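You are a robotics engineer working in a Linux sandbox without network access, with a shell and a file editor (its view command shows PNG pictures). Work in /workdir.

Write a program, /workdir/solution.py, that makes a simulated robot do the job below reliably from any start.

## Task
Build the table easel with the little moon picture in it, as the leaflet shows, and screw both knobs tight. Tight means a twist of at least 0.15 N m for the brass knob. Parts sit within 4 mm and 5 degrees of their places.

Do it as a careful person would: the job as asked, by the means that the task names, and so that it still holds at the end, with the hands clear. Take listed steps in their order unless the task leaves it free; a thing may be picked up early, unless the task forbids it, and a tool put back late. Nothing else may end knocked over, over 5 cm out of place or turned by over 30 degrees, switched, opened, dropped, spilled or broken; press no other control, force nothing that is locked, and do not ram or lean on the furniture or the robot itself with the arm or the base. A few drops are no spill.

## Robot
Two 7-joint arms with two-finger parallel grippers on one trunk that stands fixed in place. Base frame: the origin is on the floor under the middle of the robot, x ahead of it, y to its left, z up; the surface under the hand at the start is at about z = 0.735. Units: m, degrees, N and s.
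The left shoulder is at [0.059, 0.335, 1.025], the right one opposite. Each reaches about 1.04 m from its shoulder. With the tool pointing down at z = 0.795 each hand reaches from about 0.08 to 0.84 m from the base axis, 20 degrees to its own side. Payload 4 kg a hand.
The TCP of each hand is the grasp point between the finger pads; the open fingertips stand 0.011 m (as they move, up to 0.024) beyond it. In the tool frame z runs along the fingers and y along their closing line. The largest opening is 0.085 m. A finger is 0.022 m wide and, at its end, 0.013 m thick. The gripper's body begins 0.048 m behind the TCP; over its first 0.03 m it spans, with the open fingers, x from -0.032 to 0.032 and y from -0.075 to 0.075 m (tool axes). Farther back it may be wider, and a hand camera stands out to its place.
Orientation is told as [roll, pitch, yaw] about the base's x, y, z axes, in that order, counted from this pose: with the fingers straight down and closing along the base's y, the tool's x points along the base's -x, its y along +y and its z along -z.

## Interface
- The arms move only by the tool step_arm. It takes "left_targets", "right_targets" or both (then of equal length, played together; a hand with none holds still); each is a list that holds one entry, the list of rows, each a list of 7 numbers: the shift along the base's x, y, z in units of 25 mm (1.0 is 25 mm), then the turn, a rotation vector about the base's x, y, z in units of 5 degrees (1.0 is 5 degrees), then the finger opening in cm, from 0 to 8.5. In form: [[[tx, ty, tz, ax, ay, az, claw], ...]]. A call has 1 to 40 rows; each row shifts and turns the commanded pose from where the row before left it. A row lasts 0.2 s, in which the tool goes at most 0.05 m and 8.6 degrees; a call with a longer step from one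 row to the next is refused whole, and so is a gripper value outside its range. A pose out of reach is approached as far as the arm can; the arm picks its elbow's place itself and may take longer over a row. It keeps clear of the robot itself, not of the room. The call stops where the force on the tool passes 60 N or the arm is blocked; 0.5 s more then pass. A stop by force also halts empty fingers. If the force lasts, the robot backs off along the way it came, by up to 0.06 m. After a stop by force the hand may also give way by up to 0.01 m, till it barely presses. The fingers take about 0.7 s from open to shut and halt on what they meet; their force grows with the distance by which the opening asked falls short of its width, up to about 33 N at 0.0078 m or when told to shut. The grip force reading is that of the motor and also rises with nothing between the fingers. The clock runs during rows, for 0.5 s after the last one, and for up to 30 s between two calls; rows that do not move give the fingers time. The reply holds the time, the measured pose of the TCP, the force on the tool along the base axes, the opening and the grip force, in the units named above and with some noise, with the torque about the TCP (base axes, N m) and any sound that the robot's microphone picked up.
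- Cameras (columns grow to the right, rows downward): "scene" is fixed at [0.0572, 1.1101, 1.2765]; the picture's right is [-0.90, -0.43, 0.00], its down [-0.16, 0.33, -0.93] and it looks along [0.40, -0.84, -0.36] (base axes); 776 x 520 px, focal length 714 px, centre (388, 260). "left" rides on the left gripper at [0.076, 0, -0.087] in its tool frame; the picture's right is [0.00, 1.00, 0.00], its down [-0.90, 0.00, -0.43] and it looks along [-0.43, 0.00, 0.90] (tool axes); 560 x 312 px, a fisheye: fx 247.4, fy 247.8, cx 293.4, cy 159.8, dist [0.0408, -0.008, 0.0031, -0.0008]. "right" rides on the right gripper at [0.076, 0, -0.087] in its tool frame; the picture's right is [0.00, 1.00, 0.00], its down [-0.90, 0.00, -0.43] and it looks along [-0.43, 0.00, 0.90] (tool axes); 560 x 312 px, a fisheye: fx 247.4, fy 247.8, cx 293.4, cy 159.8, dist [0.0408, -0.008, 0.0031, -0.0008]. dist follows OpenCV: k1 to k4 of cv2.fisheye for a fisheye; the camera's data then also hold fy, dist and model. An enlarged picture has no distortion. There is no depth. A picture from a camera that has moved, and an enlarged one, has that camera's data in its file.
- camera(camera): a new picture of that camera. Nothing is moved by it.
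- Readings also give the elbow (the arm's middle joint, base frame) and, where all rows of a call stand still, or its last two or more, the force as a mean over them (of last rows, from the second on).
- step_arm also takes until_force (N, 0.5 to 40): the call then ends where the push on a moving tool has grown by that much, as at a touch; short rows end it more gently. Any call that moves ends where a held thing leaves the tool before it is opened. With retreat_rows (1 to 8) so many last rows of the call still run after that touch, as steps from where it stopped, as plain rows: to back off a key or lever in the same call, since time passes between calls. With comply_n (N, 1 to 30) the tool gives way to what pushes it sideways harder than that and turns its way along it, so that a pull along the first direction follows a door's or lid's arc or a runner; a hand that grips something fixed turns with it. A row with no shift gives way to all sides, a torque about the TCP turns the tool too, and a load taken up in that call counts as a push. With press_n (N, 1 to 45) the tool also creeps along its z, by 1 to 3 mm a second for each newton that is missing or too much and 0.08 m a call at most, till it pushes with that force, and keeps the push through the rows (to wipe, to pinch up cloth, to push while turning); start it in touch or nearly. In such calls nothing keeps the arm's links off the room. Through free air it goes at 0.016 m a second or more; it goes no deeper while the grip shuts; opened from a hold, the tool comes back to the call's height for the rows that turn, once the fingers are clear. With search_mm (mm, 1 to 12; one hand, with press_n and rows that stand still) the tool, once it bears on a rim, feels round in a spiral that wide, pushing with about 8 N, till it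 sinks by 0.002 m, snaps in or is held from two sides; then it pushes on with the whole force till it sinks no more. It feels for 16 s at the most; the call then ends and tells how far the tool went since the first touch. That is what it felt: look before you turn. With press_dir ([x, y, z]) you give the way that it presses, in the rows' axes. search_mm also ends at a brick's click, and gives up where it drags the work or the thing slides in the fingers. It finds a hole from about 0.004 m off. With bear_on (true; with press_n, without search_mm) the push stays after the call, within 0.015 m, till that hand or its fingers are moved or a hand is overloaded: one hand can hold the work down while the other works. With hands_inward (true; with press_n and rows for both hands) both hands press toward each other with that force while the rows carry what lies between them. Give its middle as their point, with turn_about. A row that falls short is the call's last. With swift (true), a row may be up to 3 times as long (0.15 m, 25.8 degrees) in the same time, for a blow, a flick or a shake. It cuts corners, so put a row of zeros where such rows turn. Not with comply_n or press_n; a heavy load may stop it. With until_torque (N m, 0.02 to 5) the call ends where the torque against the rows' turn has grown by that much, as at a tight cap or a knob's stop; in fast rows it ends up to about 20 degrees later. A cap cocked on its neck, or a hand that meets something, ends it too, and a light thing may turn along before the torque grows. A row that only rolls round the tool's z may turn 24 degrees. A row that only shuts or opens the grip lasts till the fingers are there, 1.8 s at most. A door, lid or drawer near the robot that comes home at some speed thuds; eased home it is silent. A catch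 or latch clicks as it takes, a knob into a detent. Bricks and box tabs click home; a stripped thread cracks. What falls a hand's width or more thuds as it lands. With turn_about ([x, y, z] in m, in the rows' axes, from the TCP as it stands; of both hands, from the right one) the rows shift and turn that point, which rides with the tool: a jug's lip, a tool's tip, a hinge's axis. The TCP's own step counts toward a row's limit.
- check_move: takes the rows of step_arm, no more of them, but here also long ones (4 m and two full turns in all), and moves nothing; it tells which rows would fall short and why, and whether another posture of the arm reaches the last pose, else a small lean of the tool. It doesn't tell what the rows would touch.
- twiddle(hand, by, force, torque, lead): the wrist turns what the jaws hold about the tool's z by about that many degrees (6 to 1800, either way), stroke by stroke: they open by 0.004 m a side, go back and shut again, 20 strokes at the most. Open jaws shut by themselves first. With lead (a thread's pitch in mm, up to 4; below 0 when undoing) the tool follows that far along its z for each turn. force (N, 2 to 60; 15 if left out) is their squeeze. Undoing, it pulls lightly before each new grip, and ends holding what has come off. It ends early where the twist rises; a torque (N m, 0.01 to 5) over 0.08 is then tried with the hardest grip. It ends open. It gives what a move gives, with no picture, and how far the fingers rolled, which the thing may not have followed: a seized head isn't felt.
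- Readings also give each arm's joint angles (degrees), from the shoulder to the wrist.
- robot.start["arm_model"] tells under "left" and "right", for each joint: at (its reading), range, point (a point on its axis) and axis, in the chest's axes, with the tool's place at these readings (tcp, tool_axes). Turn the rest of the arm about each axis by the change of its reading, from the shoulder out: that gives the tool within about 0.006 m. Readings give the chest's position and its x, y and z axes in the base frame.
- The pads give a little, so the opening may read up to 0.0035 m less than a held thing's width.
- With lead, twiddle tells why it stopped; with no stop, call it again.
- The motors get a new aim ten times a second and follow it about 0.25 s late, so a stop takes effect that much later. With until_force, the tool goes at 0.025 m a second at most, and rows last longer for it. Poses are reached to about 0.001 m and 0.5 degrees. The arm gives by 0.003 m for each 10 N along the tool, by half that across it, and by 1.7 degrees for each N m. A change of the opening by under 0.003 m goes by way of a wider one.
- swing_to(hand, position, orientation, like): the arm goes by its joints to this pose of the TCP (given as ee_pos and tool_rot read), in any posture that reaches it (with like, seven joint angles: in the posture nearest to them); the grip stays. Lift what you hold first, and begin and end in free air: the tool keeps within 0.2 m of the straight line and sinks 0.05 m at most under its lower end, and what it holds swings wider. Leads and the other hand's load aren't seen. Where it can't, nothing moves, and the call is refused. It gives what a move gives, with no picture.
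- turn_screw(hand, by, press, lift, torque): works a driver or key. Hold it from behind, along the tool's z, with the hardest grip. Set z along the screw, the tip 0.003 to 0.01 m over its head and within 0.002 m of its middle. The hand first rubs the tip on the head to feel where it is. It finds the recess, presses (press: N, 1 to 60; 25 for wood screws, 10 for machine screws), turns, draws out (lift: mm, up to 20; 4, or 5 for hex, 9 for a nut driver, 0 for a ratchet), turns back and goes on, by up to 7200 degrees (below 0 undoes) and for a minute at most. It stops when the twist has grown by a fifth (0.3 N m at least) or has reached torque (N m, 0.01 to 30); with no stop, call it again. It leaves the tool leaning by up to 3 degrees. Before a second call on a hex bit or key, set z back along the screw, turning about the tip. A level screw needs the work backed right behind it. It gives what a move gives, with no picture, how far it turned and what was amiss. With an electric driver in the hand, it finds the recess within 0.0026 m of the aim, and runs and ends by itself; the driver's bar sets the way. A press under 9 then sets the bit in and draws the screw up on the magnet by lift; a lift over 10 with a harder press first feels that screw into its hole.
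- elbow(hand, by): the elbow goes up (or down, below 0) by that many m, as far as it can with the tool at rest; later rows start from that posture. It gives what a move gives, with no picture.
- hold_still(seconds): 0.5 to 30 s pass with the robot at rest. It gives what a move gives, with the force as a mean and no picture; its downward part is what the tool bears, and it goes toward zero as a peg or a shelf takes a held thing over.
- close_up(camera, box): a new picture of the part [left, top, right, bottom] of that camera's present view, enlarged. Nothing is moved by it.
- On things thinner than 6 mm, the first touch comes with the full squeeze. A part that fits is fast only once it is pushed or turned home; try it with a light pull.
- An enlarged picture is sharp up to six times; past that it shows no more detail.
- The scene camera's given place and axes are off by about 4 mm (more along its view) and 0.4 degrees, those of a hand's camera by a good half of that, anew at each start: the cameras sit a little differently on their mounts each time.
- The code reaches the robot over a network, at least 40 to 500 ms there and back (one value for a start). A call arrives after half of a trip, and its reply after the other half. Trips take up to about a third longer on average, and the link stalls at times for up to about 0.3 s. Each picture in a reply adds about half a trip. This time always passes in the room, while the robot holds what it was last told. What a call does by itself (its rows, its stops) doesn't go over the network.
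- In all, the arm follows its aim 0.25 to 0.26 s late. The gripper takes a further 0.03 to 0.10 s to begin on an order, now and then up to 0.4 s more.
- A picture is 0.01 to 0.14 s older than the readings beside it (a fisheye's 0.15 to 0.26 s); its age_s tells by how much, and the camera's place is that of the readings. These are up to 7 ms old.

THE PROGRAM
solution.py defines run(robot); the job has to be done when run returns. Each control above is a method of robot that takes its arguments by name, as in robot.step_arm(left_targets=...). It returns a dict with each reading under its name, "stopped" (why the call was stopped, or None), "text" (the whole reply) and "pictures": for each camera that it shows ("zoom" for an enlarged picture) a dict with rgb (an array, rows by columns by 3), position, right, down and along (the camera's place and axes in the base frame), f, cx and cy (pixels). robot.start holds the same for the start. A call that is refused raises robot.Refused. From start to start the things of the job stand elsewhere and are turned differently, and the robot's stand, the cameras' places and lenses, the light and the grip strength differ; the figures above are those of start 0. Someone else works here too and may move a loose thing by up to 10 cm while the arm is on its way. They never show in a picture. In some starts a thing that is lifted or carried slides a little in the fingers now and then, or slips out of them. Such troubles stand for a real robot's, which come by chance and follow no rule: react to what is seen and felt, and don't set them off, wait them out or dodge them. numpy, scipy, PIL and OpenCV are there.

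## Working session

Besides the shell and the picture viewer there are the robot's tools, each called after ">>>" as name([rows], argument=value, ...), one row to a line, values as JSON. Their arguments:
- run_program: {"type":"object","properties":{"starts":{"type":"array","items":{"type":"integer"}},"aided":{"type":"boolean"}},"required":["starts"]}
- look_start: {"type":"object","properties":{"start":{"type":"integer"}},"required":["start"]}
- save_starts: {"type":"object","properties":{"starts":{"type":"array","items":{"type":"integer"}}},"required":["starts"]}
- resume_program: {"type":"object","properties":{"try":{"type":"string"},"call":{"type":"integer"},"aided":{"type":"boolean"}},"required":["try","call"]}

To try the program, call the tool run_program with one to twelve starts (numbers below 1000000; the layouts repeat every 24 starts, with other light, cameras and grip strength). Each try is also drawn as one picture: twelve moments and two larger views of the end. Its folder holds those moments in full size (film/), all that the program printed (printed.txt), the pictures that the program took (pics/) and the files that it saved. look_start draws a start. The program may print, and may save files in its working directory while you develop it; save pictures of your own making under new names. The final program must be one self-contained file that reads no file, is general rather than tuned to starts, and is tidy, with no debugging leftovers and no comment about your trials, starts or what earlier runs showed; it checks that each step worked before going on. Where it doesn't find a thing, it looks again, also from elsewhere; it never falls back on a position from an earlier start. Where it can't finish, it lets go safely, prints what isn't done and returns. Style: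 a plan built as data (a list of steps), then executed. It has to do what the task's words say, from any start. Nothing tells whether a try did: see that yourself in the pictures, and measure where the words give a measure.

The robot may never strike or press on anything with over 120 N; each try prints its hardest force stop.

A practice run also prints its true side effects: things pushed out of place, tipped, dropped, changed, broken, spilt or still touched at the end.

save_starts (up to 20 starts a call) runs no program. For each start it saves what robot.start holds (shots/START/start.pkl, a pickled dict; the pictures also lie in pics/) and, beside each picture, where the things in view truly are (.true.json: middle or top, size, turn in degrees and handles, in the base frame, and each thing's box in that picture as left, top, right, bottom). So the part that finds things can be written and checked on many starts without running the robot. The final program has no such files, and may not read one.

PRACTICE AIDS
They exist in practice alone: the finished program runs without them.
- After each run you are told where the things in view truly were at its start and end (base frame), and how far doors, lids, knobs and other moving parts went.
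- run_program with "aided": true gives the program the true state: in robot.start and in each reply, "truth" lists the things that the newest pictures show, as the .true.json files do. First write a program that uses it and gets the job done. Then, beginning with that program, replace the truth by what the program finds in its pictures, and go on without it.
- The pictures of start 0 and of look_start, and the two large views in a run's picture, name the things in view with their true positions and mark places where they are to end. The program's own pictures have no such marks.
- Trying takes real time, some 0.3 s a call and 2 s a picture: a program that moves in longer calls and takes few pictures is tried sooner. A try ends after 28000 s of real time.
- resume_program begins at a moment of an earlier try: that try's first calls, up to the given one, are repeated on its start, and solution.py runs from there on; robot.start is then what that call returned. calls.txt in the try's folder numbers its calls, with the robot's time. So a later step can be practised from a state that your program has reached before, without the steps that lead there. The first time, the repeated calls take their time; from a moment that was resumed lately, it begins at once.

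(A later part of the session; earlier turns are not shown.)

```bash
cd /workdir; cat src/25_vision.py src/30_arms.py
```

```text
# ---------------------------------------------------------------- vision

ENOUGH_EDGES = 0.55
DARK, GLARE = 25, 245
ON_TABLE = (20, 20, 0.05, 0.02, 0.02, 15)
NUDGED = (2, 2, 0.05, 0.02, 0.02, 1.5)
ANYHOW = (20, 20, 6, 6, 6, 15)
COARSE = (12, 8, 5, 3, 2, 1)
MEDIUM = (5, 3, 2, 1)
FINE = (3, 2, 1.2, 0.8)
MOUNT_SPREAD = np.r_[1.7 * MM, 1.7 * MM, 3 * MM, np.radians((0.2, 0.2, 0.2))]


def twist_pose(twist):
    return frame(twist[:3], rodrigues(twist[3:]))


class View:
    """An enlarged picture. `mount` is its camera's error (shift, turn), shared by all its pictures."""

    def __init__(self, picture, mount, blockers):
        axes = np.array([picture['right'], picture['down'], picture['along']]).T
        self.given = frame(picture['position'], Rotation.from_matrix(axes).as_matrix())
        self.mount, self.blockers = mount, blockers
        self.focal, self.centre = picture['f'], np.array([picture['cx'], picture['cy']]) - 0.5
        self.image = cv2.GaussianBlur(picture['rgb'].astype(np.float32), (0, 0), 0.7)
        pixels = self.image[::8, ::8].reshape(-1, 3)
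        colourfulness = np.ptp(pixels, axis=1) / (pixels.max(1) + 1)
        dull = (colourfulness <= np.percentile(colourfulness, 50)) & (pixels.max(1) < GLARE)
        self.grey = np.median(pixels[dull], axis=0) + 1 if dull.any() else np.full(3, 200.0)

    @property
    def pose(self):
        return self.given @ twist_pose(self.mount)

    def project(self, points):
        local = apply(inverse(self.pose), points)
        return self.focal * local[..., :2] / np.maximum(local[..., 2:], 1e-4) + self.centre

    def pixels_per_mm(self, point):
        return self.focal * MM / max(apply(inverse(self.pose), point)[2], 0.08)

    def shows(self, points, blockers):
        pixels = self.project(points)
        shown = ((pixels > 5) & (pixels < np.array(self.image.shape[1::-1]) - 6)).all(1)
        shown[shown] = ~(self.blockers + blockers).hide(points[shown], self.pose[:3, 3])
        return shown

    def sample(self, pixels):
        """The colours at a two-dimensional array of pixel places."""
        return cv2.remap(self.image, pixels.astype(np.float32), None, cv2.INTER_LINEAR,
                         borderMode=cv2.BORDER_REPLICATE)

    def tint(self, pixels):
        """Hue, saturation and brightness, relative to the grey of the picture; glare counts as very bright."""
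        colours = self.sample(pixels)
        colours = colours / self.grey * (1 + (colours.max(2, keepdims=True) > GLARE))
        return cv2.split(cv2.cvtColor(colours.astype(np.float32), cv2.COLOR_RGB2HSV))

    def edges_near(self, pixels, along, window):
        """How far across its direction each edge really is, and how plainly it shows (0 to 1)."""
        steps = np.arange(-window - 2, window + 2.1, 0.5)
        across = pixels[:, None] + (along[:, ::-1] * (-1, 1))[:, None] * steps[:, None]
        profile = sum(self.sample(across + k * along[:, None]) for k in (-1.5, 0, 1.5)) / 3
        slope = np.linalg.norm(profile[:, 2:] - profile[:, :-2], axis=2) / (profile[:, 1:-1].mean(2) + DARK)
        before, here, after = slope[:, :-2], slope[:, 1:-1], slope[:, 2:]
        merit = np.sqrt(here) * np.exp(-(steps[2:-2] / window) ** 2) * ((here >= before) & (here > after))
        best = np.arange(len(pixels)), merit.argmax(1)
        finer = (before - after)[best] / ((before + after - 2 * here)[best] - 1e-9) / 4
        plainness = ((here[best] - 0.025) / 0.075).clip(0, 1) * (merit[best] > 0)
        return steps[2:-2][best[1]] + finer.clip(-1, 1), plainness


def match(shape, pose, view, blockers, window):
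    """The edges of a thing in one view: points, directions in the picture, misses and weights."""
    points, tangents = shape.outline(apply(inverse(pose), view.pose[:3, 3]))
    points, tangents = apply(pose, points), tangents @ pose[:3, :3].T
    shown = view.shows(points, blockers)
    points, pixels = points[shown], view.project(points[shown])
    along = unit(view.project(points + 1e-4 * tangents[shown]) - pixels)
    misses, weights = view.edges_near(pixels, along, window) if len(points) else (np.zeros(0),) * 2
    return points, along, misses, weights


def fit(shape, pose, views, blockers, spread=ON_TABLE, pivot=None, windows=COARSE, calibrate=False):
    """Move a pose till the thing's edges lie on those in the views.

    spread (mm and degrees, in the pivot's axes) tells how far it may be off, windows (mm) how far
    to look for an edge in each round. With calibrate, the cameras' mounts are fitted too.
    """
    pivot = frame(apply(pose, shape.middle)) if pivot is None else pivot
    local, twist = inverse(pivot) @ pose, np.zeros(6)
    mounts = list({id(view.mount): view.mount for view in views}.values()) if calibrate else []
    spread = np.r_[np.multiply(spread[:3], MM), np.radians(spread[3:]), np.tile(MOUNT_SPREAD, len(mounts))]
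    for window in windows:
        found = []
        for view in views:
            width = max(2.0, window * view.pixels_per_mm(apply(pose, shape.middle)))
            points, along, miss, weight = match(shape, pose, view, blockers, width)
            camera = view.pose
            seen, across = apply(inverse(camera), points), along[:, ::-1] * (-1, 1)
            rate = view.focal / seen[:, 2:] * np.c_[across, -(across * seen[:, :2]).sum(1) / seen[:, 2]]
            push = rate @ camera[:3, :3].T @ pivot[:3, :3]
            columns = [push, np.cross(apply(inverse(pivot), points), push)]
            columns += [-np.c_[rate, np.cross(seen, rate)] * (view.mount is mount) for mount in mounts]
            found.append((np.hstack(columns), miss, weight, np.full(len(miss), width)))
        rows, misses, weights, widths = map(np.concatenate, zip(*found))
        step, state = np.zeros(len(spread)), np.concatenate([twist, *mounts])
        for scale in (1.0, 0.5, 0.3, 0.2):
            trust = weights / (1 + ((misses - rows @ step) / np.maximum(widths * scale, 0.5)) ** 2)
            step = np.linalg.solve((rows.T * trust) @ rows + np.diag(spread ** -2.0),
                                   (rows.T * trust) @ misses - state / spread ** 2)
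        for k, unknown in enumerate([twist, *mounts]):
            unknown += step[6 * k:6 * k + 6]
        pose = pivot @ twist_pose(twist) @ local
    return pose


def support(shape, pose, views, blockers, tolerance=0.6):
    """How well the views bear out a pose: the weight of the evidence, and the share of edges found."""
    hits, coloured = [], [0.5]
    for view in views:
        width = max(1.2, tolerance * view.pixels_per_mm(apply(pose, shape.middle)))
        points, _, misses, weights = match(shape, pose, view, blockers, 2 * width)
        if len(points):
            washed_out = (weights < 0.3) & (view.sample(view.project(points)[None])[0, :, 1] > GLARE)
            hits.extend((weights * np.exp(-(misses / width) ** 2 / 2))[~washed_out])
        core = apply(pose, shape.core)
        core = core[view.shows(core, blockers)]
        if shape.colour and len(core):
            coloured.extend(shape.colour(*view.tint(view.project(core)[None]))[0])
    found = sum(hits) * min(1.0, 2 * np.mean(coloured))
    return found - 0.45 * len(hits), found / max(len(hits), 25)


def best_fit(shape, guesses, views, blockers, tolerance=0.6, allowed=lambda pose: True, enough=ENOUGH_EDGES, **options):
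    """Of several guesses, the fitted pose that the views bear out best, or None; in a near tie, the first."""
    poses = list(filter(allowed, (fit(shape, guess, views, blockers, **options) for guess in filter(allowed, guesses))))
    rated = [(*support(shape, pose, views, blockers, tolerance), k) for k, pose in enumerate(poses)]
    borne_out = [(evidence + 2 * (k == 0), k) for evidence, share, k in rated if share > enough]
    return poses[max(borne_out)[1]] if borne_out else None


def table_grid(area, cell, height):
    x, y = np.meshgrid(np.arange(*area[0], cell), np.arange(*area[1], cell))
    return np.dstack([x, y, np.full_like(x, TABLE_Z + height)])


def shown_on_grid(view, grid, blockers, every=4):
    coarse = grid[every // 2::every, every // 2::every]
    shown = view.shows(coarse.reshape(-1, 3), blockers).reshape(coarse.shape[:2])
    return cv2.resize(shown.astype(np.float32), grid.shape[1::-1])


def peaks(score, count, apart):
    score = score.copy()
    for _ in range(count):
        _, best, _, (column, row) = cv2.minMaxLoc(score)
        if best > 0.15:
            yield best, (row, column)
        cv2.circle(score, (column, row), apart, 0, -1)


def edge_maps(views, blockers, grid):
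    """For each of eight directions, how plainly the views show an edge at the points of a level grid."""
    maps, seen = np.zeros((8, *grid.shape[:2]), np.float32), 0
    for view in views:
        flat, shown = np.log(view.sample(view.project(grid)) + 60), shown_on_grid(view, grid, blockers)
        gx, gy = cv2.Sobel(flat, -1, 1, 0), cv2.Sobel(flat, -1, 0, 1)
        slopes = [np.linalg.norm(gx * np.sin(a) - gy * np.cos(a), axis=2) for a in np.arange(8) * np.pi / 8]
        for k in range(8):
            plain = ((slopes[k] - slopes[k - 4] - 0.15) / 0.6).clip(0, 1).astype(np.float32)
            maps[k] += shown * cv2.GaussianBlur(cv2.dilate(plain, None), (0, 0), 0.8)
        seen = seen + shown
    return maps / np.maximum(seen, 1)


def top_rim(shape, rest):
    """Points and directions of the edges round the top of a thing at rest."""
    points = apply(rest, shape.edges[:, 0])
    tangents, one, other = (shape.edges[:, k] @ rest[:3, :3].T for k in (1, 2, 3))
    level = tangents.any(1) & (np.abs(tangents[:, 2]) < 0.3) & (np.maximum(one[:, 2], other[:, 2]) > 0.7)
    rim = level & (points[:, 2] > points[level, 2].max() - 0.007)
    return points[rim], tangents[rim]


def guess_by_outline(shape, stances, views, blockers, area, cell=0.0025, layer=0.005):
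    """Scored poses at which the rim of the thing's top lies on edges in the views.

    A stance is a rest, the slope at which the thing leans, and its height over the table.
    """
    spots, pad, yaws = table_grid(area, cell, 0), int(0.1 / cell), np.arange(0, 360, 5)
    rows, columns = spots.shape[:2]

    @functools.lru_cache(None)
    def maps(level):
        return np.pad(edge_maps(views, blockers, spots + level * layer * Z), ((0, 0), (pad, pad), (pad, pad)))

    for rest, slope, height in stances:
        points, tangents = top_rim(shape, rest)
        middle = (points.max(0) + points.min(0)) / 2
        lean = shift(z=height + middle[2] + np.ptp(points[:, 0]) / 2 * np.sin(np.radians(slope))) @ spin(Y, slope)
        rim, scores = apply(lean, points - middle), []
        for yaw in yaws:
            cells = np.round(apply(spin(Z, yaw), rim) / (cell, cell, layer)).astype(int) + (pad, pad, 0)
            ways = np.round((heading(tangents.T) + yaw) / 22.5).astype(int) % 8
            scores.append(sum(maps(level)[way, j:j + rows, i:i + columns] for (i, j, level), way in zip(cells, ways)))
        for (score, at), flip in itertools.product(peaks(np.max(scores, axis=0) / len(rim), 5, int(0.015 / cell)), (0, 180)):
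            yaw = yaws[np.argmax([found[at] for found in scores])]
            yield score, on_table(*spots[at][:2], yaw) @ lean @ spin(Z, flip) @ shift(*-middle) @ rest


def guess_by_colour(shape, stances, views, blockers, area, cell=0.0025):
    """Scored poses at which a small round thing lies on a spot of its colour."""
    for rest, _, height in stances:
        middle = apply(rest, shape.middle)
        grid = table_grid(area, cell, height + middle[2])
        shown = [shown_on_grid(view, grid, blockers) for view in views]
        spots = sum(s * shape.colour(*view.tint(view.project(grid))) for s, view in zip(shown, views))
        spots = spots / np.maximum(sum(shown), 1)
        spots = cv2.GaussianBlur(spots, (0, 0), 0.006 / cell) - cv2.GaussianBlur(spots, (0, 0), 0.02 / cell)
        for score, at in peaks(spots, 4, int(0.02 / cell)):
            for turn in range(0, 360, 120 if abs(rest[2, 2]) > 0.5 else 45):
                yield score, on_table(*grid[at][:2], turn) @ shift(2 * MM, 0, height) @ shift(*-middle[:2]) @ rest


def guess(shape, stances, views, blockers, area):
    """Poses at which a thing may lie in an area of the table, the likeliest first."""
    scored = (guess_by_colour if shape is KNOB else guess_by_outline)(shape, stances, views, blockers, area)
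    return [pose for _, pose in sorted(scored, key=lambda option: -option[0])]


def has_room(shape, pose, blockers):
    return shape.boxes.at(pose).gap(blockers) > -6 * MM


def search(shape, views, blockers, area, tolerance=0.6):
    """The pose of a thing that rests somewhere on the table in its usual way, or None."""
    top, where = shape.top
    guesses = [pose @ inverse(where) for pose in guess(top, [(shape.rest @ where, 0, 0)], views, blockers, area)]
    return best_fit(shape, guesses, views, blockers, tolerance, lambda pose: has_room(shape, pose, blockers),
                    windows=MEDIUM if shape is KNOB else COARSE)


def clutter(views, known, area, cell=0.005, coarse=4):
    """Columns that hold all the colourful things on the table which are not among the known ones."""
    grid = table_grid(area, cell, 0)
    heights, verdicts = np.zeros(grid.shape[:2], np.float32), []
    for view in views:
        hue, saturation, brightness = view.tint(view.project(grid))
        colourful = (saturation > 0.25) & (brightness > 0.5) & ((hue < 185) | (hue > 260))
        colourful = cv2.dilate(cv2.erode(colourful.astype(np.float32), np.ones((2, 2))), None)
        verdicts.append((2 * colourful - 1) * (shown_on_grid(view, grid, known.grown(0.008), 1) > 0.5))
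    standing = np.ones(grid.shape[:2], bool)
    for height in np.arange(0.01, 0.14, 0.01):
        votes = []
        for view, verdict in zip(views, verdicts):
            eye = view.pose[:3, 3]
            behind = eye + (grid - eye) * (eye[2] - TABLE_Z) / (eye[2] - TABLE_Z - height)
            places = (behind - grid[0, 0])[..., :2] / cell
            votes.append(cv2.remap(verdict, places.astype(np.float32), None, cv2.INTER_NEAREST))
        filled = (np.min(votes, axis=0) >= 0) & (np.sum(votes, axis=0) >= 2)
        heights[filled & standing] = height + 0.01
        standing &= cv2.dilate(filled.astype(np.uint8), np.ones((5, 5))) > 0
    tops = cv2.dilate(heights, np.ones((coarse, coarse)), anchor=(0, 0))[::coarse, ::coarse]
    middles = grid[::coarse, ::coarse][tops > 0] + (coarse - 1) * cell / 2 * (X + Y)
    return Boxes([frame(middle) for middle in middles],
                 [(coarse * cell / 2, coarse * cell / 2, top) for top in tops[tops > 0]])


# ---------------------------------------------------------------- arms

DOWN = frame(axes=np.diag([-1.0, 1.0, -1.0]))
HAND_CAMERA = frame((0.076, 0, -0.087), np.array([Y, unit(np.array([-0.9026, 0, -0.4306])),
                                                  unit(np.array([-0.4306, 0, 0.9026]))]).T)
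SIGHT_LINE = 11.5
OPEN = 0.085
WRIST_BACK = 0.31
UPPER_ARM, FOREARM = 0.421, 0.314
ARM_REACH = 0.727
MOST_DROOP, LEAST_DROOP = 28, 15
GIVE = np.array([0.15, 0.15, 0.3]) * MM
EASY_JOINTS = np.array([(-100, 100), (-35, 90), (-100, 100), (4, 136), (-145, 145), (18, 114), (-168, 168)])
EASY_POSTURE = np.array([0.0, 5.0, 5.0, 100.0, -10.0, 55.0, 10.0])
HAND_BODY = Boxes.spans((-31, 31, -42, 42, -100, -47), (-20, 20, -74, 74, -96, -31),
                        (-37, 37, -37, 37, -240, -100), (-44, 44, -44, 44, -355, -240),
                        (-53, -28, -15, 15, -121, -82), (30, 78, -48, 48, -169, -139))
CAMERA_BODY = Boxes.spans((62, 101, -15, 15, -116, -81), (30, 70, -8, 8, -126, -100))


def fingertip(width):
    """How far the fingertips stand beyond the TCP at this opening."""
    return np.interp(width, (0, 0.014, 0.028, 0.043, 0.06, 0.075, 0.085),
                     (0.024, 0.0239, 0.0231, 0.0215, 0.0185, 0.0145, 0.011))


def finger_boxes(width):
    half, tip = width / 2 / MM, fingertip(width) / MM
    return Boxes.join(Boxes.spans((-11, 11, side * half, side * (half + 13), tip - 39, tip),
                                  (-14, 14, side * (half + 1), side * (half + 31), tip - 54, tip - 39),
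                                  (-19, 19, side * min(half, 20), side * (half + 14), -60, tip - 50))
                      for side in (-1, 1))


def hand_boxes(width):
    return (HAND_BODY + CAMERA_BODY).grown(2 * MM) + finger_boxes(width)


def viewpoint(target, away, azimuth, lean, yaw):
    """The tool's pose at which its camera looks at a point, leaning from straight down toward an azimuth."""
    sight = spin(Z, azimuth) @ spin(Y, -lean) @ spin(Z, yaw - azimuth)
    axes = (sight @ spin(Y, SIGHT_LINE) @ DOWN)[:3, :3]
    return frame(target + away * sight[:3, 2] - axes @ HAND_CAMERA[:3, 3], axes)


def swing_twist(pose):
    """Split a tool's orientation into its lean from straight down and its turn about itself."""
    axis = cross(-Z, pose[:3, 2])
    swing = unit(axis) * np.arctan2(np.linalg.norm(axis), -pose[2, 2])
    return swing, heading(-rodrigues(-swing) @ pose[:3, 0])


def glide(start, end, long_way=False, step=0.04, angle=8.0):
    """The poses, one row apart, of a straight move; the hand may turn the long way round."""
    (swing0, twist0), (swing1, twist1) = swing_twist(start), swing_twist(end)
    twist = wrap(twist1 - twist0)
    if long_way:
        twist -= np.copysign(360.0, twist)

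    def pose_at(t):
        axes = rodrigues(swing0 + t * (swing1 - swing0)) @ (spin(Z, twist0 + t * twist) @ DOWN)[:3, :3]
        return frame(start[:3, 3] + t * (end[:3, 3] - start[:3, 3]), axes)

    rate = max(angle_between(pose_at(t), pose_at(t + 0.02)) for t in (0.0, 0.49, 0.98)) / 0.02
    count = int(np.ceil(max(distance(start, end) / step, rate / angle, 1)))
    return [pose_at(k / count) for k in range(1, count + 1)]


class Arm:
    """One arm: its readings, and a model that tells how it will follow a path."""

    def __init__(self, name, start):
        self.name = name
        self.side = 1 if name == 'left' else -1
        model = start['arm_model'][name]
        chest = frame(start['chest position'], np.array(start['chest axes']).T)
        self.zero = np.array(model['at'])
        self.limits = np.array(model['range']) + (2, -2)
        self.points = apply(chest, model['point'])
        self.axes = unit(np.array(model['axis']) @ chest[:3, :3].T)
        self.tool = chest @ frame(model['tcp'], Rotation.from_matrix(np.array(model['tool_axes']).T).as_matrix())
        self.screws = np.zeros((7, 4, 4))
        self.screws[:, :3, :3] = cross(np.eye(3), self.axes[:, None])
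        self.screws[:, :3, 3] = cross(self.points, self.axes)
        self.shoulder = self.points[1]
        self.claw, self.mount, self.park, self.posture, self.stance = OPEN, np.zeros(6), None, EASY_POSTURE, 0.0
        self.read(start)
        self.aim, self.samples = self.pose, 1

    def read(self, reply):
        axes = Rotation.from_euler('xyz', reply[f'{self.name}_tool_rot'], degrees=True).as_matrix()
        self.pose = frame(reply[f'{self.name}_ee_pos'], axes) @ DOWN
        self.joints = np.array(reply[f'{self.name}_joint angles'], float)
        self.width = reply[f'{self.name}_gripper_width']
        self.force = np.array(reply[f'{self.name}_ft_force'], float)
        self.torque = np.array(reply[f'{self.name}_wrist_torque'], float)

    @property
    def wrist(self):
        """The angle of the last joint, counted about the tool's z."""
        return self.joints[6] * np.sign(self.axes[6] @ self.tool[:3, 2])

    def arrived(self, aim):
        """Keep track of the commanded pose, around which the tool comes to rest a little at random."""
        load = self.force @ self.pose[:3, :3] * (np.linalg.norm(self.force) > 2.5)
        unloaded = self.pose @ shift(*-GIVE * load)
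        if aim is None or distance(aim, unloaded) > 3 * MM or angle_between(aim, unloaded) > 1.5:
            self.aim, self.samples = unloaded, 1
        else:
            self.samples = min(self.samples + 1, 4)
            turn = rotation_vector(unloaded @ inverse(aim)) * (angle_between(aim, self.aim) > 0.01)
            self.aim = frame(aim[:3, 3] + (unloaded - aim)[:3, 3] / self.samples,
                             rodrigues(turn / self.samples) @ aim[:3, :3])

    def forward(self, joints):
        """The tool's pose, and each joint's axis and place."""
        angles = np.radians(joints - self.zero)[:, None, None]
        turns = np.eye(4) + np.sin(angles) * self.screws + (1 - np.cos(angles)) * (self.screws @ self.screws)
        chain = np.array(list(itertools.accumulate(turns, np.matmul)))
        axes, points = ((chain[:, :3, :3] @ part[..., None])[..., 0] for part in (self.axes, self.points))
        return chain[-1] @ self.tool, axes, points + chain[:, :3, 3]

    def step(self, joints, goal, spare=0.0):
        """The least change of the joints that takes the tool to a pose nearby, plus a swing of the elbow."""
        for share in (0.5, 1.0, 1.0):
            pose, axes, points = self.forward(joints)
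            error = np.r_[goal[:3, 3] - pose[:3, 3], cv2.Rodrigues(goal[:3, :3] @ pose[:3, :3].T)[0].ravel()]
            jacobian = np.hstack([cross(axes, pose[:3, 3] - points), axes]).T
            joints = joints + spare + np.degrees(np.linalg.solve(jacobian @ jacobian.T + 1e-4 * np.eye(6),
                                                                 error * share) @ jacobian)
            spare = 0.0
        return joints

    def droop(self, joints):
        """How far the elbow is turned from its highest place about the line from shoulder to wrist."""
        points = self.forward(joints)[2]
        along, elbow = unit(points[5] - self.shoulder), points[3] - self.shoulder
        level = unit(cross(along, Z))
        return heading((elbow @ cross(level, along), elbow @ level))

    def has_sunk(self, joints):
        """Whether the elbow is to be raised; it is not while the arm works in a stance with a low elbow."""
        return not self.stance and abs(self.droop(joints)) > MOST_DROOP

    def lifted(self, joints):
        """The joint angles after the elbow has been raised with the tool at rest."""
        goal = self.forward(joints)[0]
        for _ in range(20):
            _, axes, points = self.forward(joints)
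            spare = 8 * np.linalg.svd(np.hstack([cross(axes, goal[:3, 3] - points), axes]).T)[2][-1]
            joints = self.step(joints, goal, min(spare, -spare, key=lambda way: abs(self.droop(joints + way))))
            if abs(self.droop(joints)) < LEAST_DROOP:
                break
        return joints

    def follow(self, joints, path, limits=EASY_JOINTS):
        """The joint angles along a path, or None where the arm would not get through it within the limits."""
        track = []
        for goal in path:
            before, joints = joints, self.step(joints, goal)
            if self.slack(goal) < 0 or np.abs(joints - before).max() > 35:
                return None
            if self.has_sunk(joints):
                joints = self.lifted(joints)
            if ((joints < np.minimum(limits[:, 0], before)) | (joints > np.maximum(limits[:, 1], before))).any():
                return None
            track.append(joints)
        return track

    def bends(self, pose):
        """The sizes of the last four joint angles at a pose within reach, in the arm's present stance."""
        tool = pose[:3, 2]
        reach = pose[:3, 3] - WRIST_BACK * tool - self.shoulder
        length = np.linalg.norm(reach)
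        level = rodrigues(np.radians(self.stance) * reach / length) @ unit(cross(Z, reach))
        at_elbow = np.arccos(np.clip((length ** 2 - UPPER_ARM ** 2 - FOREARM ** 2) / (2 * UPPER_ARM * FOREARM), -1, 1))
        at_wrist = np.arctan2(UPPER_ARM * np.sin(at_elbow), FOREARM + UPPER_ARM * np.cos(at_elbow))
        forearm = rodrigues(level * at_wrist) @ reach / length
        hinge = unit(cross(forearm, tool))
        return np.abs([np.degrees(at_elbow), heading((hinge @ level, -tool @ level)),
                       np.degrees(np.arccos(np.clip(forearm @ tool, -1, 1))),
                       heading((-hinge @ pose[:3, 1], -hinge @ pose[:3, 0]))])

    def strain(self, pose):
        """A cost for poses near the ends of the joints' ranges or of the reach; infinite beyond them."""
        slack = self.slack(pose)
        if slack < 0.004:
            return np.inf
        bends = self.bends(pose)
        spare = np.minimum(bends - EASY_JOINTS[3:, 0], EASY_JOINTS[3:, 1] - bends)
        if spare.min() < 2:
            return np.inf
        return 0.004 / (slack + 0.01) + (1.5 / (spare[1:] + 3)).sum() + 0.15 * (1 + pose[2, 2])

    def slack(self, pose):
        """How much farther from the shoulder the wrist could go than it is at this pose."""
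        return ARM_REACH - np.linalg.norm(pose[:3, 3] - WRIST_BACK * pose[:3, 2] - self.shoulder)

    def within_reach(self, pose):
        """The pose, drawn toward the shoulder if it is out of reach."""
        inward = unit((self.shoulder - pose[:3, 3] + WRIST_BACK * pose[:3, 2]) * (1, 1, 0))
        return shift(*inward * 1.5 * max(0.0, 0.01 - self.slack(pose))) @ pose

    def link_boxes(self, joints):
        points = self.forward(joints)[2]
        poses, halves = [], []
        for a, b in ((points[1], points[3]), (points[3], points[5])):
            along = unit(b - a)
            across = unit(cross(along, Z + 0.01 * X))
            poses.append(frame((a + b) / 2, np.array([across, cross(along, across), along]).T))
            halves.append((0.046, 0.046, np.linalg.norm(b - a) / 2 + 0.04))
        return Boxes(poses, halves)

    def boxes(self):
        return hand_boxes(self.width).at(self.pose) + self.link_boxes(self.joints)

    def rows(self, path):
        """The rows of step_arm that lead from the commanded pose along a path."""
        rows = []
        for before, after in zip([self.aim, *path], path):
            move = (after[:3, 3] - before[:3, 3]) / 0.025
            turn = np.degrees(rotation_vector(after @ inverse(before))) / 5
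            rows.append([float(v) for v in (*move, *turn, self.claw * 100)])
        return rows
```

```bash
cd /workdir; cat src/40_workplace.py src/50_handling.py
```

```text
# ---------------------------------------------------------------- the workplace

WIDE = [143, 0, 443, 200]
MARGIN = 0.012


class Part:
    """A part of the job. Its pose is kept relative to what carries it: a hand, a part, or nothing."""

    def __init__(self, shape, pose, carrier=None):
        self.shape, self.place, self.origin, self.lost, self.tight = shape, None, None, False, False
        self.put(pose, carrier)

    def put(self, pose, carrier):
        self.carrier, self.local = carrier, inverse(carrier.pose) @ pose if carrier else pose

    @property
    def pose(self):
        return self.carrier.pose @ self.local if self.carrier else self.local

    @pose.setter
    def pose(self, pose):
        self.put(pose, self.carrier)

    @property
    def middle(self):
        return apply(self.pose, self.shape.middle)

    def boxes(self):
        return self.shape.boxes.at(self.pose)

    @contextmanager
    def supposed_at(self, pose):
        """Plan as if the part were at another pose."""
        real, self.pose = self.pose, pose
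        try:
            yield
        finally:
            self.pose = real

    def rides(self, thing):
        return thing in (self, self.carrier) or (isinstance(self.carrier, Part) and self.carrier.rides(thing))


class Workplace:
    """The robot, and what it knows of the table and the parts."""

    def __init__(self, robot):
        self.robot = robot
        self.arms = [Arm(name, robot.start) for name in ('left', 'right')]
        self.parts, self.views, self.gripped, self.holder_home = [], [], {}, None
        self.edge, self.leaflet, self.room = None, Boxes(), Boxes.spans((130, 1000, -900, 900, 0, 900))

    # What is where.

    def all(self, shape):
        return [part for part in self.parts if part.shape is shape]

    def one(self, shape):
        return self.all(shape)[0]

    def loose(self):
        """The parts that lie about on the table and could be set aside."""
        return [part for part in self.parts if part.carrier is None and part.shape not in (BASE, PICTURE)]

    @contextmanager
    def without(self, parts):
        """Plan as if these parts were not there."""
        everything = self.parts
        self.parts = [part for part in everything if not any(map(part.rides, parts))]
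        try:
            yield
        finally:
            self.parts = everything

    def held(self, arm):
        return next((part for part in self.parts if part.carrier is arm), None)

    def arm_at(self, y):
        return self.arms[0 if y >= 0 else 1]

    def other(self, arm):
        return self.arms[arm is self.arms[0]]

    def solids(self, *without):
        """The boxes of the parts, but for the given things and all that they carry."""
        return Boxes.join(part.boxes() for part in self.parts if not any(map(part.rides, without)))

    def load(self, thing):
        """The boxes of all the parts that move with a hand or a part, in its own frame."""
        return Boxes.join(part.boxes() for part in self.parts if part.rides(thing)).at(inverse(thing.pose))

    def obstacles(self, arm, *without):
        return self.room + self.other(arm).boxes() + self.solids(arm, *without)

    def mounted(self, part):
        return [other for other in self.parts if other.carrier is part and other.place is not None]

    def whole(self, part):
        """A part as it shows: with all that is mounted on it, or as thin as the fingers squeeze it."""
        if part.shape is PICTURE and part.carrier in self.arms:
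            return picture_shape(part.carrier.width / MM, moon_radii=())
        riders = [(other.shape, other.local) for other in self.mounted(part)]
        return part.shape.carrying(riders) if riders else part.shape

    def screens(self, part):
        """What may hide a part from a camera."""
        return Boxes.join(other.shape.inner.at(other.pose) for other in self.parts
                          if other not in (part, *self.mounted(part)) and not other.lost) + self.leaflet

    @property
    def area(self):
        return (self.edge - 0.01, self.edge + 0.44), (-0.66, 0.66)

    # Moving.

    def order(self, mover, control, aim=None, **arguments):
        """Call a control that moves an arm, take in the readings and notice what has left the fingers."""
        try:
            reply = getattr(self.robot, control)(**arguments)
        except self.robot.Refused as refusal:
            raise Trouble(f'the robot refused: {refusal}') from refusal
        for arm in self.arms:
            arm.read(reply)
        mover.arrived(None if reply['stopped'] else aim)
        for arm, width in list(self.gripped.items()):
            if arm.width < max(width - 3.5 * MM, width / 2) or 'left the tool' in (reply['stopped'] or ''):
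                part = self.let_go(arm)
                part.pose, part.lost = part.origin[0], True
                self.set_claw(arm, min(OPEN, width + 0.008))
                raise Trouble(f'the {part.shape.name} slipped out of the fingers')
        return reply

    def let_go(self, arm, carrier=None):
        part = self.held(arm)
        part.put(part.pose, carrier)
        self.gripped.pop(arm, None)
        return part

    def drive(self, arm, path, rest=1, **options):
        """Follow a path; returns why the arm was stopped, if it was."""
        path = path + path[-1:] * rest
        for leg in (path[k:k + 40] for k in range(0, len(path), 40)):
            aim = None if {'press_n', 'comply_n'} & set(options) else leg[-1]
            reply = self.order(arm, 'step_arm', aim, **{f'{arm.name}_targets': [arm.rows(leg)]}, **options)
            if reply['stopped']:
                return reply['stopped']
        return None

    def set_claw(self, arm, opening):
        if abs(opening - arm.claw) > 3 * MM:
            arm.claw = opening
            self.drive(arm, [arm.aim], rest=0)

    def settle(self, arm, goal, pace=0.015):
        """Go straight to a pose nearby, and again if the tool has come to rest too far from it."""
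        for _ in range(4):
            if self.drive(arm, glide(arm.aim, goal, step=pace, angle=4)):
                raise Trouble(f'the {arm.name} arm was stopped')
            if distance(arm.pose, goal) < 1.2 * MM and angle_between(arm.pose, goal) < 0.45:
                break

    def feel(self, arm, goal, force, pace=0.005, **options):
        """Shift toward a pose, without turning, till the push grows by `force`; returns the way that is left."""
        start, end = arm.aim[:3, 3], goal[:3, 3]
        path = np.linspace(start, end, 2 + int(np.linalg.norm(end - start) / pace))[1:]
        stopped = self.drive(arm, [frame(point, arm.aim[:3, :3]) for point in path], rest=0, until_force=force, **options)
        return (end - arm.pose[:3, 3]) @ unit(end - start) if stopped else 0.0

    def go(self, arm, goal):
        """Go to a pose by a clear way."""
        found = self.way(arm, goal)
        if found is None:
            raise Trouble(f'the {arm.name} arm has no clear way')
        self.travel(arm, found[0])

    def way(self, arm, goal):
        moving, obstacles = hand_boxes(arm.width) + self.load(arm), self.obstacles(arm)
        return route(arm, arm.aim, arm.joints, goal, moving, obstacles) or detour(arm, goal, moving, obstacles)

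    def travel(self, arm, path):
        """Follow a free path, raising the elbow wherever it has sunk."""
        while path:
            track = itertools.accumulate(path, arm.step, initial=arm.joints)
            count = next((k for k, joints in enumerate(track) if k and arm.has_sunk(joints)), None)
            leg, path = path[:count], path[count or len(path):]
            if self.drive(arm, leg) or distance(arm.pose, leg[-1]) > 0.012:
                raise Trouble(f'the {arm.name} arm did not get through')
            if count:
                self.order(arm, 'elbow', arm.aim, hand=arm.name, by=0.4)

    def rise(self, arm, height):
        """Draw a hand straight up to a height, gently, whatever the posture of its arm."""
        if height > arm.pose[2, 3]:
            self.feel(arm, arm.within_reach(shift(z=height - arm.pose[2, 3]) @ arm.pose), 8)
        if arm.pose[2, 3] < height - 0.04:
            raise Trouble(f'the {arm.name} arm cannot get clear')

    def park(self, arm):
        """Bring an empty hand to its place over the table, in the arm's usual posture."""
        def parked():
            return distance(arm.pose, arm.park) < 0.01 and angle_between(arm.pose, arm.park) < 3

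        if not parked():
            found = self.way(arm, arm.park)
            if found:
                self.travel(arm, found[0])
            else:
                self.rise(arm, arm.park[2, 3] + 0.04)
        self.set_claw(arm, OPEN)
        arm.stance = 0.0
        if not parked() or np.abs(arm.joints - arm.posture).max() > 30:
            turn = Rotation.from_matrix((arm.park @ DOWN)[:3, :3]).as_euler('xyz', degrees=True)
            self.order(arm, 'swing_to', hand=arm.name, position=arm.park[:3, 3].tolist(), orientation=turn.tolist(),
                       like=EASY_POSTURE.tolist())
            arm.posture = arm.joints

    def lower_elbow(self, arm):
        """Take the other stance, in which the wrist can reach poses that it cannot with the elbow high."""
        self.order(arm, 'elbow', arm.aim, hand=arm.name, by=-0.07)
        arm.stance = arm.droop(arm.joints)

    # Seeing.

    def picture(self, arm, subjects=()):
        """An enlarged picture of these parts, or a wide one."""
        box = WIDE
        if subjects:
            lens = self.robot.start['pictures'][arm.name]
            rays = unit(apply(inverse(arm.pose @ HAND_CAMERA), self.corners(subjects)))
            pixels = lens['f'] * unit(rays[:, :2]) * np.arccos(rays[:, 2:]) + (lens['cx'], lens['cy'])
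            middle = ((pixels.max(0) + pixels.min(0)) / 2).clip((190, 45), (400, 265))
            half = (np.ptp(pixels, axis=0) / 2).clip(45, 150)
            box = np.r_[middle - half, middle + half].clip(0, (560, 312, 560, 312)).astype(int).tolist()
        own, other = (HAND_BODY + finger_boxes(arm.width)).at(arm.pose), self.other(arm)
        blockers = own + (HAND_BODY + CAMERA_BODY + finger_boxes(other.width)).at(other.pose)
        zoom = self.robot.close_up(camera=arm.name, box=box)['pictures']['zoom']
        return View(zoom, arm.mount, blockers + other.link_boxes(other.joints))

    def corners(self, parts):
        return Boxes.join(self.whole(part).boxes.at(part.pose) for part in parts).grown(0.012).corners().reshape(-1, 3)

    def aim(self, arm, subjects, away, leans, merit=lambda sight: 0.0, like=None, keep_off=Boxes(), aside=-0.1):
        """Bring a camera to where it sees the parts well, if there is such a place; `merit` rates a line of sight."""
        corners = self.corners(subjects)
        target, like = (corners.max(0) + corners.min(0)) / 2, arm.pose if like is None else like
        shapes = [(self.whole(part), part.pose, self.screens(part) + self.other(arm).boxes()) for part in subjects]
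        obstacles, options = self.obstacles(arm) + keep_off, []
        for lean, azimuth in itertools.product(leans, range(0, 360, 20)):
            eye = (viewpoint(target, away, azimuth, lean, 0) @ HAND_CAMERA)[:3, 3]
            seen = [1 - screen.hide(apply(pose, shape.outline(apply(inverse(pose), eye))[0]), eye).mean()
                    for shape, pose, screen in shapes]
            worth = seen[0] + np.mean(seen) + merit(unit(target - eye))
            for yaw, more in itertools.product(range(0, 360, 30), (0, 0.07)):
                pose = viewpoint(target, away + more, azimuth, lean, yaw)
                if arm.side * (apply(pose, -WRIST_BACK * Z) - target)[1] > aside:
                    options.append((angle_between(pose, like) / 400 + arm.strain(pose) + 5 * more - worth, pose))
        hand = hand_boxes(OPEN)
        clear = (pose for cost, pose in sorted(options, key=lambda option: option[0])
                 if cost < np.inf and hand.at(pose).gap(obstacles) > 0.025)
        found = first(route(arm, arm.aim, arm.joints, pose, hand, obstacles) for pose in itertools.islice(clear, 60))
        if found:
            self.set_claw(arm, OPEN)
            self.travel(arm, found[0])

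    def refit(self, part, views, spread=ON_TABLE, pivot=None, nudges=(np.eye(4),), windows=COARSE):
        """Correct a part's pose from the views; returns the share of its edges found, 0 if it is not about there."""
        pivot = frame(part.middle) if pivot is None else pivot
        shape, screens, tolerance = self.whole(part), self.screens(part), 1.5 if self.mounted(part) else 0.8
        guesses = [pivot @ nudge @ inverse(pivot) @ part.pose for nudge in nudges]
        pose = best_fit(shape, guesses, views, screens, tolerance, spread=spread, pivot=pivot, windows=windows)
        if pose is None:
            return 0.0
        part.pose = pose
        return support(shape, pose, views, screens, tolerance)[1]


# ---------------------------------------------------------------- planning

def rehearse(arm, joints, path, moving, obstacles, margin, limits=EASY_JOINTS):
    """The joint angles at the end of a path, or None if the arm would not get through it clear."""
    for pose in path:
        if moving.at(pose).gap(obstacles, 0.02) < (margin if distance(pose, path[0]) < 0.04 else max(margin, -MM)):
            return None
    track = arm.follow(joints, path, limits)
    if track is None or any(arm.link_boxes(step).gap(obstacles, 0.02) < 0.005 for step in track[::-2]):
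        return None
    return track[-1]


def margin_between(start, goal, moving, obstacles):
    """The clearance to keep on the way: the usual one, unless one end of the way has less."""
    return min(MARGIN, *(moving.at(pose).gap(obstacles) - MM for pose in (start, goal)))


def route(arm, start, joints, goal, moving, obstacles):
    """A plain, clear path from one pose to another, with the joint angles at its end, or None."""
    def raised(pose, height):
        return arm.within_reach(shift(z=max(0.0, height - pose[2, 3])) @ pose)

    def upright(pose):
        return arm.within_reach(frame(pose[:3, 3], (spin(Z, swing_twist(pose)[1]) @ DOWN)[:3, :3]))

    if moving.at(goal).gap(obstacles) < 0 or arm.slack(goal) < 0:
        return None
    margin, top = margin_between(start, goal, moving, obstacles), max(start[2, 3], goal[2, 3])
    ways = [[goal]] + [[raised(start, top + more), raised(goal, top + more), goal] for more in (0, 0.022, 0.06, 0.12)]
    for height in (max(top + 0.05, 0.95), 1.1):
        up, over = raised(start, height), raised(goal, height)
        ways.append([up, upright(up), upright(over), over, goal])
    for long_way, way in itertools.product((False, True), ways):
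        path = []
        for a, b in zip([start, *way], way):
            if distance(a, b) > MM or angle_between(a, b) > 0.5 or b is goal:
                path += path[-1:] + glide(a, b, long_way and abs(wrap(swing_twist(a)[1] - swing_twist(b)[1])) > 1)
        end = rehearse(arm, joints, path, moving, obstacles, margin)
< truncated lines 317-411 >
..., -8, 12), (90, 9, 7, 18)),
    PICTURE: MOUNTING_GRIPS[PICTURE],
    HOLDER: (pinches(np.eye(4), 0.08, [(0, -0.029, 0)], [-90], (50, 60))
             + pinches(np.eye(4), 0.08, [(0, -0.029, 0.1)], [90], (-30, -22, -38))),
    BAR: slat_grips((0, -7.5, 0, 43), (180, 7.5, -18, 43), (-90, -9, -8, 18), (90, 9, 7, 18)),
    KNOB: knob_grips(),
}


def picking(part_pose, grip, rise):
    pick = part_pose @ grip.pose
    return [pick @ STAND_OFF, pick, *(change @ pick for change in rise)]


def placing(target, grip, way):
    put = target @ grip.pose
    return [target @ shift(*offset) @ grip.pose for offset in way] + [put, put @ STAND_OFF]


def room_to_open(arm, grip, poses, obstacles):
    """How wide the fingers have room to open at all of these poses; 0 if there is no room or no reach."""
    if all(arm.strain(pose) < np.inf for pose in poses):
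        for opening in (min(OPEN, grip.width + 0.018), min(OPEN, grip.width + 0.008)):
            hand = hand_boxes(opening) + finger_boxes(grip.width)
            if all(hand.at(pose).gap(obstacles, 0.01) > 0.4 * MM for pose in poses):
                return opening
    return 0


def lifting(work, part, height):
    """The changes of pose by which a part is taken up; one that has caught on the easel is levelled and drawn off."""
    if caught_at(work, part.shape, part.pose) is None:
        return [shift(z=height if part.carrier or part.shape.lies_flat(part.pose) else 0.04)]
    seat, axis = work.one(BASE).pose @ SEAT, part.pose[:3, 2]
    up = seat[:3, 2]
    level = shift(*up * MAST_X[1] * np.linalg.norm(cross(axis, up))) @ about(part.middle, tipping(axis, up))
    fitting = FITTINGS[part.shape]
    rest = fitting.places[0][2, 3] + fitting.way[0][2] - (inverse(seat) @ level @ part.pose)[2, 3]
    return [level, shift(*up * max(rest, LIFT)) @ level]


def holds(work, part, grips, height=LIFT):
    """The ways to take hold of a part and lift it, the best first; none if something lies on it."""
    load, rise, found = work.load(part), lifting(work, part, height), []
    if part.carrier is None and len(rise) == 1 and load.at(shift(z=0.008) @ part.pose).gap(work.solids(part)) < -2 * MM:
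        return found
    for arm in work.arms:
        obstacles = work.obstacles(arm, part)
        for grip in grips:
            picks = picking(part.pose, grip, rise)
            opening = room_to_open(arm, grip, picks, obstacles)
            if opening and hand_boxes(opening).at(grip.pose).gap(load) > 0:
                cost = (grip.cost + 0.3 * (opening < min(OPEN, grip.width + 0.01)) + max(map(arm.strain, picks))
                        + distance(arm.pose, picks[1]) + angle_between(arm.pose, picks[1]) / 900)
                found.append(Hold(cost, arm, grip, rise))
    return sorted(found, key=lambda hold: hold.cost)


def choose_move(work, part, ways_to_hold, targets, way, place=None, suits=lambda target: True):
    """The easiest way to carry a part to one of the targets, rehearsed from end to end, or None."""
    obstacles, options = {arm: work.obstacles(arm, part) for arm in work.arms}, []
    for (cost, arm, grip, rise), target in itertools.product(ways_to_hold, targets):
        cost += max(map(arm.strain, placing(target, grip, way))) + angle_between(part.pose, target) / 400
        if cost < np.inf:
            options.append((cost, Move(arm, part, grip, rise, target, way, place)))
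    roomy = (move for _, move in sorted(options, key=lambda option: option[0])
             if room_to_open(move.arm, move.grip, placing(move.target, move.grip, way), obstacles[move.arm]))
    return first(move for move in itertools.islice(roomy, 16)
                 if suits(move.target) and rehearse_move(move, work.load(part), obstacles[move.arm]))


def rehearse_move(move, load, obstacles):
    arm, hand = move.arm, hand_boxes(move.grip.width)
    picks, puts = picking(move.part.pose, move.grip, move.rise), placing(move.target, move.grip, move.way)

    def straight(joints, poses):
        path = [pose for a, b in zip(poses, poses[1:]) for pose in glide(a, b)]
        return rehearse(arm, joints, path, hand, obstacles, 0)

    found = route(arm, arm.pose, arm.joints, picks[0], hand_boxes(OPEN), obstacles + load.at(move.part.pose))
    joints = found and straight(found[1], picks)
    laden = hand + load.at(inverse(move.grip.pose))
    found = joints is not None and route(arm, picks[-1], joints, puts[0], laden, obstacles)
    return bool(found) and straight(found[1], puts) is not None


def free_sites(work, part, stance, turns):
    """Poses on the table where a part would rest clear of everything; near, roomy ones in easy reach first."""
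    load, others = work.load(part), work.solids(part) + work.room.at(shift(z=-0.02))
    if work.holder_home is not None and part.shape is not HOLDER:
        others += HOLDER.boxes.at(work.holder_home)
    here, options, taken = apply(stance, part.shape.middle) * (1, 1, 0) + TABLE_Z * Z, [], []
    spots = table_grid(((work.edge + 0.03, work.edge + 0.32), (-0.4, 0.45)), 0.02, 0).reshape(-1, 3)
    for spot, (rank, turn) in itertools.product(spots, enumerate(turns)):
        pose = frame(spot) @ spin(Z, turn) @ frame(-here) @ stance
        gap = load.at(pose).gap(others, 0.06)
        if gap > 0.007 and load.at(pose).corners()[..., 0].min() > work.edge + 0.012:
            slack = work.arm_at(spot[1]).slack(frame(spot + 0.12 * Z) @ DOWN)
            cost = np.linalg.norm(spot - here) + 0.1 * rank / len(turns) - 1.5 * gap + 4 * max(0.0, 0.03 - slack)
            options.append((cost, pose))
    for _, pose in sorted(options, key=lambda option: option[0]):
        if all(distance(pose, other) > 0.025 or angle_between(pose, other) > 10 for other in (part.pose, *taken)):
            taken.append(pose)
            yield pose


def choose_carry(work, part, site, ways_to_hold=None):
    """A move that stands a loose part at a site on the table, or None."""
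    ways_to_hold = ways_to_hold or holds(work, part, SHIFTING_GRIPS[part.shape])
    return choose_move(work, part, ways_to_hold, [site], [LIFT * site[2, :3]])


def choose_shift(work, part, suits, turns=None):
    """A move that stands a loose part at some free site where `suits()` holds, or None."""
    def suitable(site):
        with part.supposed_at(site):
            return suits()

    turns = turns or ([0, 15, -15] if part.shape is HOLDER else [0, 45, -45, 90, -90, 180])
    ways_to_hold = holds(work, part, SHIFTING_GRIPS[part.shape])
    sites = free_sites(work, part, part.shape.laid(part.pose)[1], turns) if ways_to_hold else ()
    sites = filter(suitable, itertools.islice(sites, 100))
    return first(choose_carry(work, part, site, ways_to_hold) for site in itertools.islice(sites, 12))


def tumbles(work, part):
    """The ways to hold a part and turn it a quarter nearer to its usual rest, each with the pose that it then has."""
    turns = part.shape.laid(part.pose)[0]
    for hold, quarter in itertools.product(holds(work, part, SHIFTING_GRIPS[part.shape]), (90, -90)):
        fewer, stance = part.shape.laid(part.pose @ hold.grip.pose @ spin(Y, quarter) @ inverse(hold.grip.pose))
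        if fewer < turns and (stance @ hold.grip.pose)[2, 2] < -0.4:
            yield hold, shift(z=KNOB_DROP * (part.shape is KNOB and not fewer)) @ stance


def choose_righting(work, part):
    """A move that brings a part which has fallen over nearer to its usual rest, or None."""
    def leads_on(site):
        with part.supposed_at(site):
            return part.shape.laid(site)[0] == 0 or first(tumbles(work, part))

    def tumble(hold, stance):
        sites = list(itertools.islice(free_sites(work, part, stance, ALL_ROUND), 240))
        return choose_move(work, part, [hold], sites, [LIFT * stance[2, :3]], suits=leads_on)

    return (first(itertools.starmap(tumble, itertools.islice(tumbles(work, part), 8)))
            or choose_shift(work, part, lambda: first(tumbles(work, part))))


def make_room(work, wanted, bystanders):
    """A move that takes one of these parts out of the way of a wanted move; that move itself if none is in its way."""
    arm, load = wanted.arm, work.load(wanted.part)
    poses = picking(wanted.part.pose, wanted.grip, wanted.rise) + placing(wanted.target, wanted.grip, wanted.way)
    needed = Boxes.join(hand_boxes(OPEN).at(pose) for pose in poses) + load.at(wanted.target)

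    def spares(part):
        with work.without([other for other in bystanders if other is not part]):
            obstacles = work.obstacles(arm, wanted.part)
        return (work.load(part).at(part.pose).gap(load.at(wanted.target)) > 0.007
                and room_to_open(arm, wanted.grip, poses, obstacles) and rehearse_move(wanted, load, obstacles))

    in_the_way = [part for part in bystanders if not spares(part)]
    return first(choose_shift(work, part, lambda: part.boxes().gap(needed) > 0.025 and spares(part))
                 for part in in_the_way) if in_the_way else wanted


def choose_clearing(work, subject, choose):
    """A move that sets aside a part which keeps `choose` from finding a move for the subject, or None."""
    bystanders = sorted((part for part in work.loose() if not subject.rides(part)),
                        key=lambda part: part.boxes().gap(subject.boxes(), 0.3) + 0.2 * (part.shape is HOLDER))
    for count in range(1, len(bystanders) + 1):
        with work.without(bystanders[:count]):
            wanted = choose()
        if wanted:
            return make_room(work, wanted, bystanders[:count])
    return None


def check_loose(work, part, views, spread):
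    """Fit a part that is about to be gripped; it counts as lost if it is not about where it was."""
    picture = work.one(PICTURE)
    if part is picture:
        seen = work.refit(part, views, (6, 6, 0.3, 3, 0.1, 4), part.pose, windows=COARSE[1:])
    else:
        seen = work.refit(part, views, spread, windows=MEDIUM)
    if not seen and picture.carrier is part and work.refit(picture, views, spread, windows=MEDIUM):
        find_holder(work, views)
    elif not seen:
        part.lost = True
        raise Trouble(f'the {part.shape.name} is no longer where it was')


def find_in_hand(work, arm, views):
    """Measure how the held part sits in the fingers, also if it has slid far; 0 if that is not plain to see."""
    part = work.held(arm)
    share = work.refit(part, views, IN_HAND, arm.pose, SMALL_SLIPS, MEDIUM)
    return share if share > 0.7 else work.refit(part, views, IN_HAND, arm.pose, WIDE_SLIPS, MEDIUM) or share


def gripped_elsewhere(work, arm):
    """Whether a picture shows that the fingers have closed on another stretch of the part than was meant."""
    part = work.held(arm)
    meant, along = part.local, part.local[:3, :3] @ part.shape.lengthwise
    slides = [shift(*along * step / 100) for step in sorted(range(-9, 10), key=abs)]
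    work.refit(part, [work.picture(arm, [part])], IN_HAND, arm.pose, slides, MEDIUM)
    found, part.local = part.local, meant
    return distance(found, meant) > 7 * MM


def pick_up(work, move):
    """Look at the part from near by, grip it and lift it."""
    arm, part, grip = move.arm, move.part, move.grip
    riders = [other for other in work.parts if other.rides(part)]
    work.aim(arm, riders, 0.26, (10, 25, 40), like=part.pose @ grip.pose)
    check_loose(work, part, [work.picture(arm, riders)], (6, 6, 0.05, 0.02, 0.02, 4))
    work.go(arm, part.pose @ grip.pose @ STAND_OFF)
    check_loose(work, part, [work.picture(arm, riders)], (1.5, 1.5, 0.05, 0.02, 0.02, 0.7))
    if part.shape is HOLDER and work.holder_home is None:
        work.holder_home = part.pose
    pick = part.pose @ grip.pose
    opening = room_to_open(arm, grip, [pick], work.obstacles(arm, part))
    if not opening:
        raise Trouble(f'there is no room to grip the {part.shape.name}')
    work.set_claw(arm, opening)
    work.settle(arm, pick @ shift(z=-0.035))
    blocked = work.feel(arm, pick, 6) > 3 * MM
    if not blocked:
        work.set_claw(arm, GENTLE if part.shape is PICTURE else 0.0)
    miss = (inverse(arm.pose) @ pick)[:3, 3] * (1, 0, 1)
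    part.origin = part.pose, part.carrier, grip
    part.put(arm.pose @ frame(miss) @ inverse(grip.pose), arm)
    if blocked or not 0.6 * grip.width < arm.width < grip.width + 2 * MM or gripped_elsewhere(work, arm):
        part.put(*part.origin[:2])
        part.lost = True
        open_and_leave(work, arm, opening)
        raise Trouble(f'the fingers did not close on the {part.shape.name} as they should')
    work.gripped[arm] = arm.width
    stops = [arm.aim, *(change @ arm.aim for change in move.rise)]
    work.drive(arm, [pose for a, b in zip(stops, stops[1:]) for pose in glide(a, b, step=0.012, angle=1.5)], rest=0)


def open_and_leave(work, arm, opening):
    """Ease off, open the fingers and draw the hand back."""
    work.drive(arm, [arm.pose], rest=0)
    work.set_claw(arm, opening)
    work.drive(arm, glide(arm.aim, arm.aim @ STAND_OFF, step=0.015))


def release(work, arm, grip, carrier=None):
    opening = room_to_open(arm, grip, [arm.pose], work.obstacles(arm)) or min(OPEN, grip.width + 0.008)
    work.let_go(arm, carrier)
    open_and_leave(work, arm, opening)


def set_down(work, arm, grip, site, height=LIFT, carrier=None):
    """Stand the held part at a site, coming from so high above it and allowing for how it sits in the fingers."""
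    part = work.held(arm)
    held_as, hover = part.local, shift(z=height) @ site
    work.go(arm, hover @ inverse(held_as))
    find_in_hand(work, arm, [work.picture(arm, [part])])
    if part.shape.near(part.local, held_as, 3 * MM, 2.5):
        part.local = held_as
    elif found := work.way(arm, hover @ inverse(part.local)):
        work.travel(arm, found[0])
    put = shift(z=-height) @ arm.aim
    if not work.feel(arm, shift(z=0.005) @ put, 3):
        work.feel(arm, shift(z=-0.003) @ put, 2, pace=0.001)
    release(work, arm, grip, carrier)
    part.pose = site if carrier else part.shape.laid(site)[1]


def put_back(work, arm):
    """Return the held part to where it was taken from; if that is no free place on the table, to one that is."""
    part = work.held(arm)
    origin, carrier, grip = part.origin
    if part.shape is PICTURE:
        return set_down(work, arm, grip, origin, 0.04, carrier)
    stance, obstacles = part.shape.laid(origin)[1], work.obstacles(arm)
    free = part.shape.lies_flat(origin) and work.load(part).at(origin).gap(work.solids(part)) > -MM
    for site in itertools.chain([stance] * free, itertools.islice(free_sites(work, part, stance, ALL_ROUND), 240)):
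        hover = shift(z=LIFT) @ site @ inverse(part.local)
        if room_to_open(arm, grip, [hover, hover @ STAND_OFF], obstacles) and work.way(arm, hover):
            return set_down(work, arm, grip, site)
    raise Trouble(f'there is no place to put the {part.shape.name} down')


def carry(work, move):
    pick_up(work, move)
    set_down(work, move.arm, move.grip, move.target)
```

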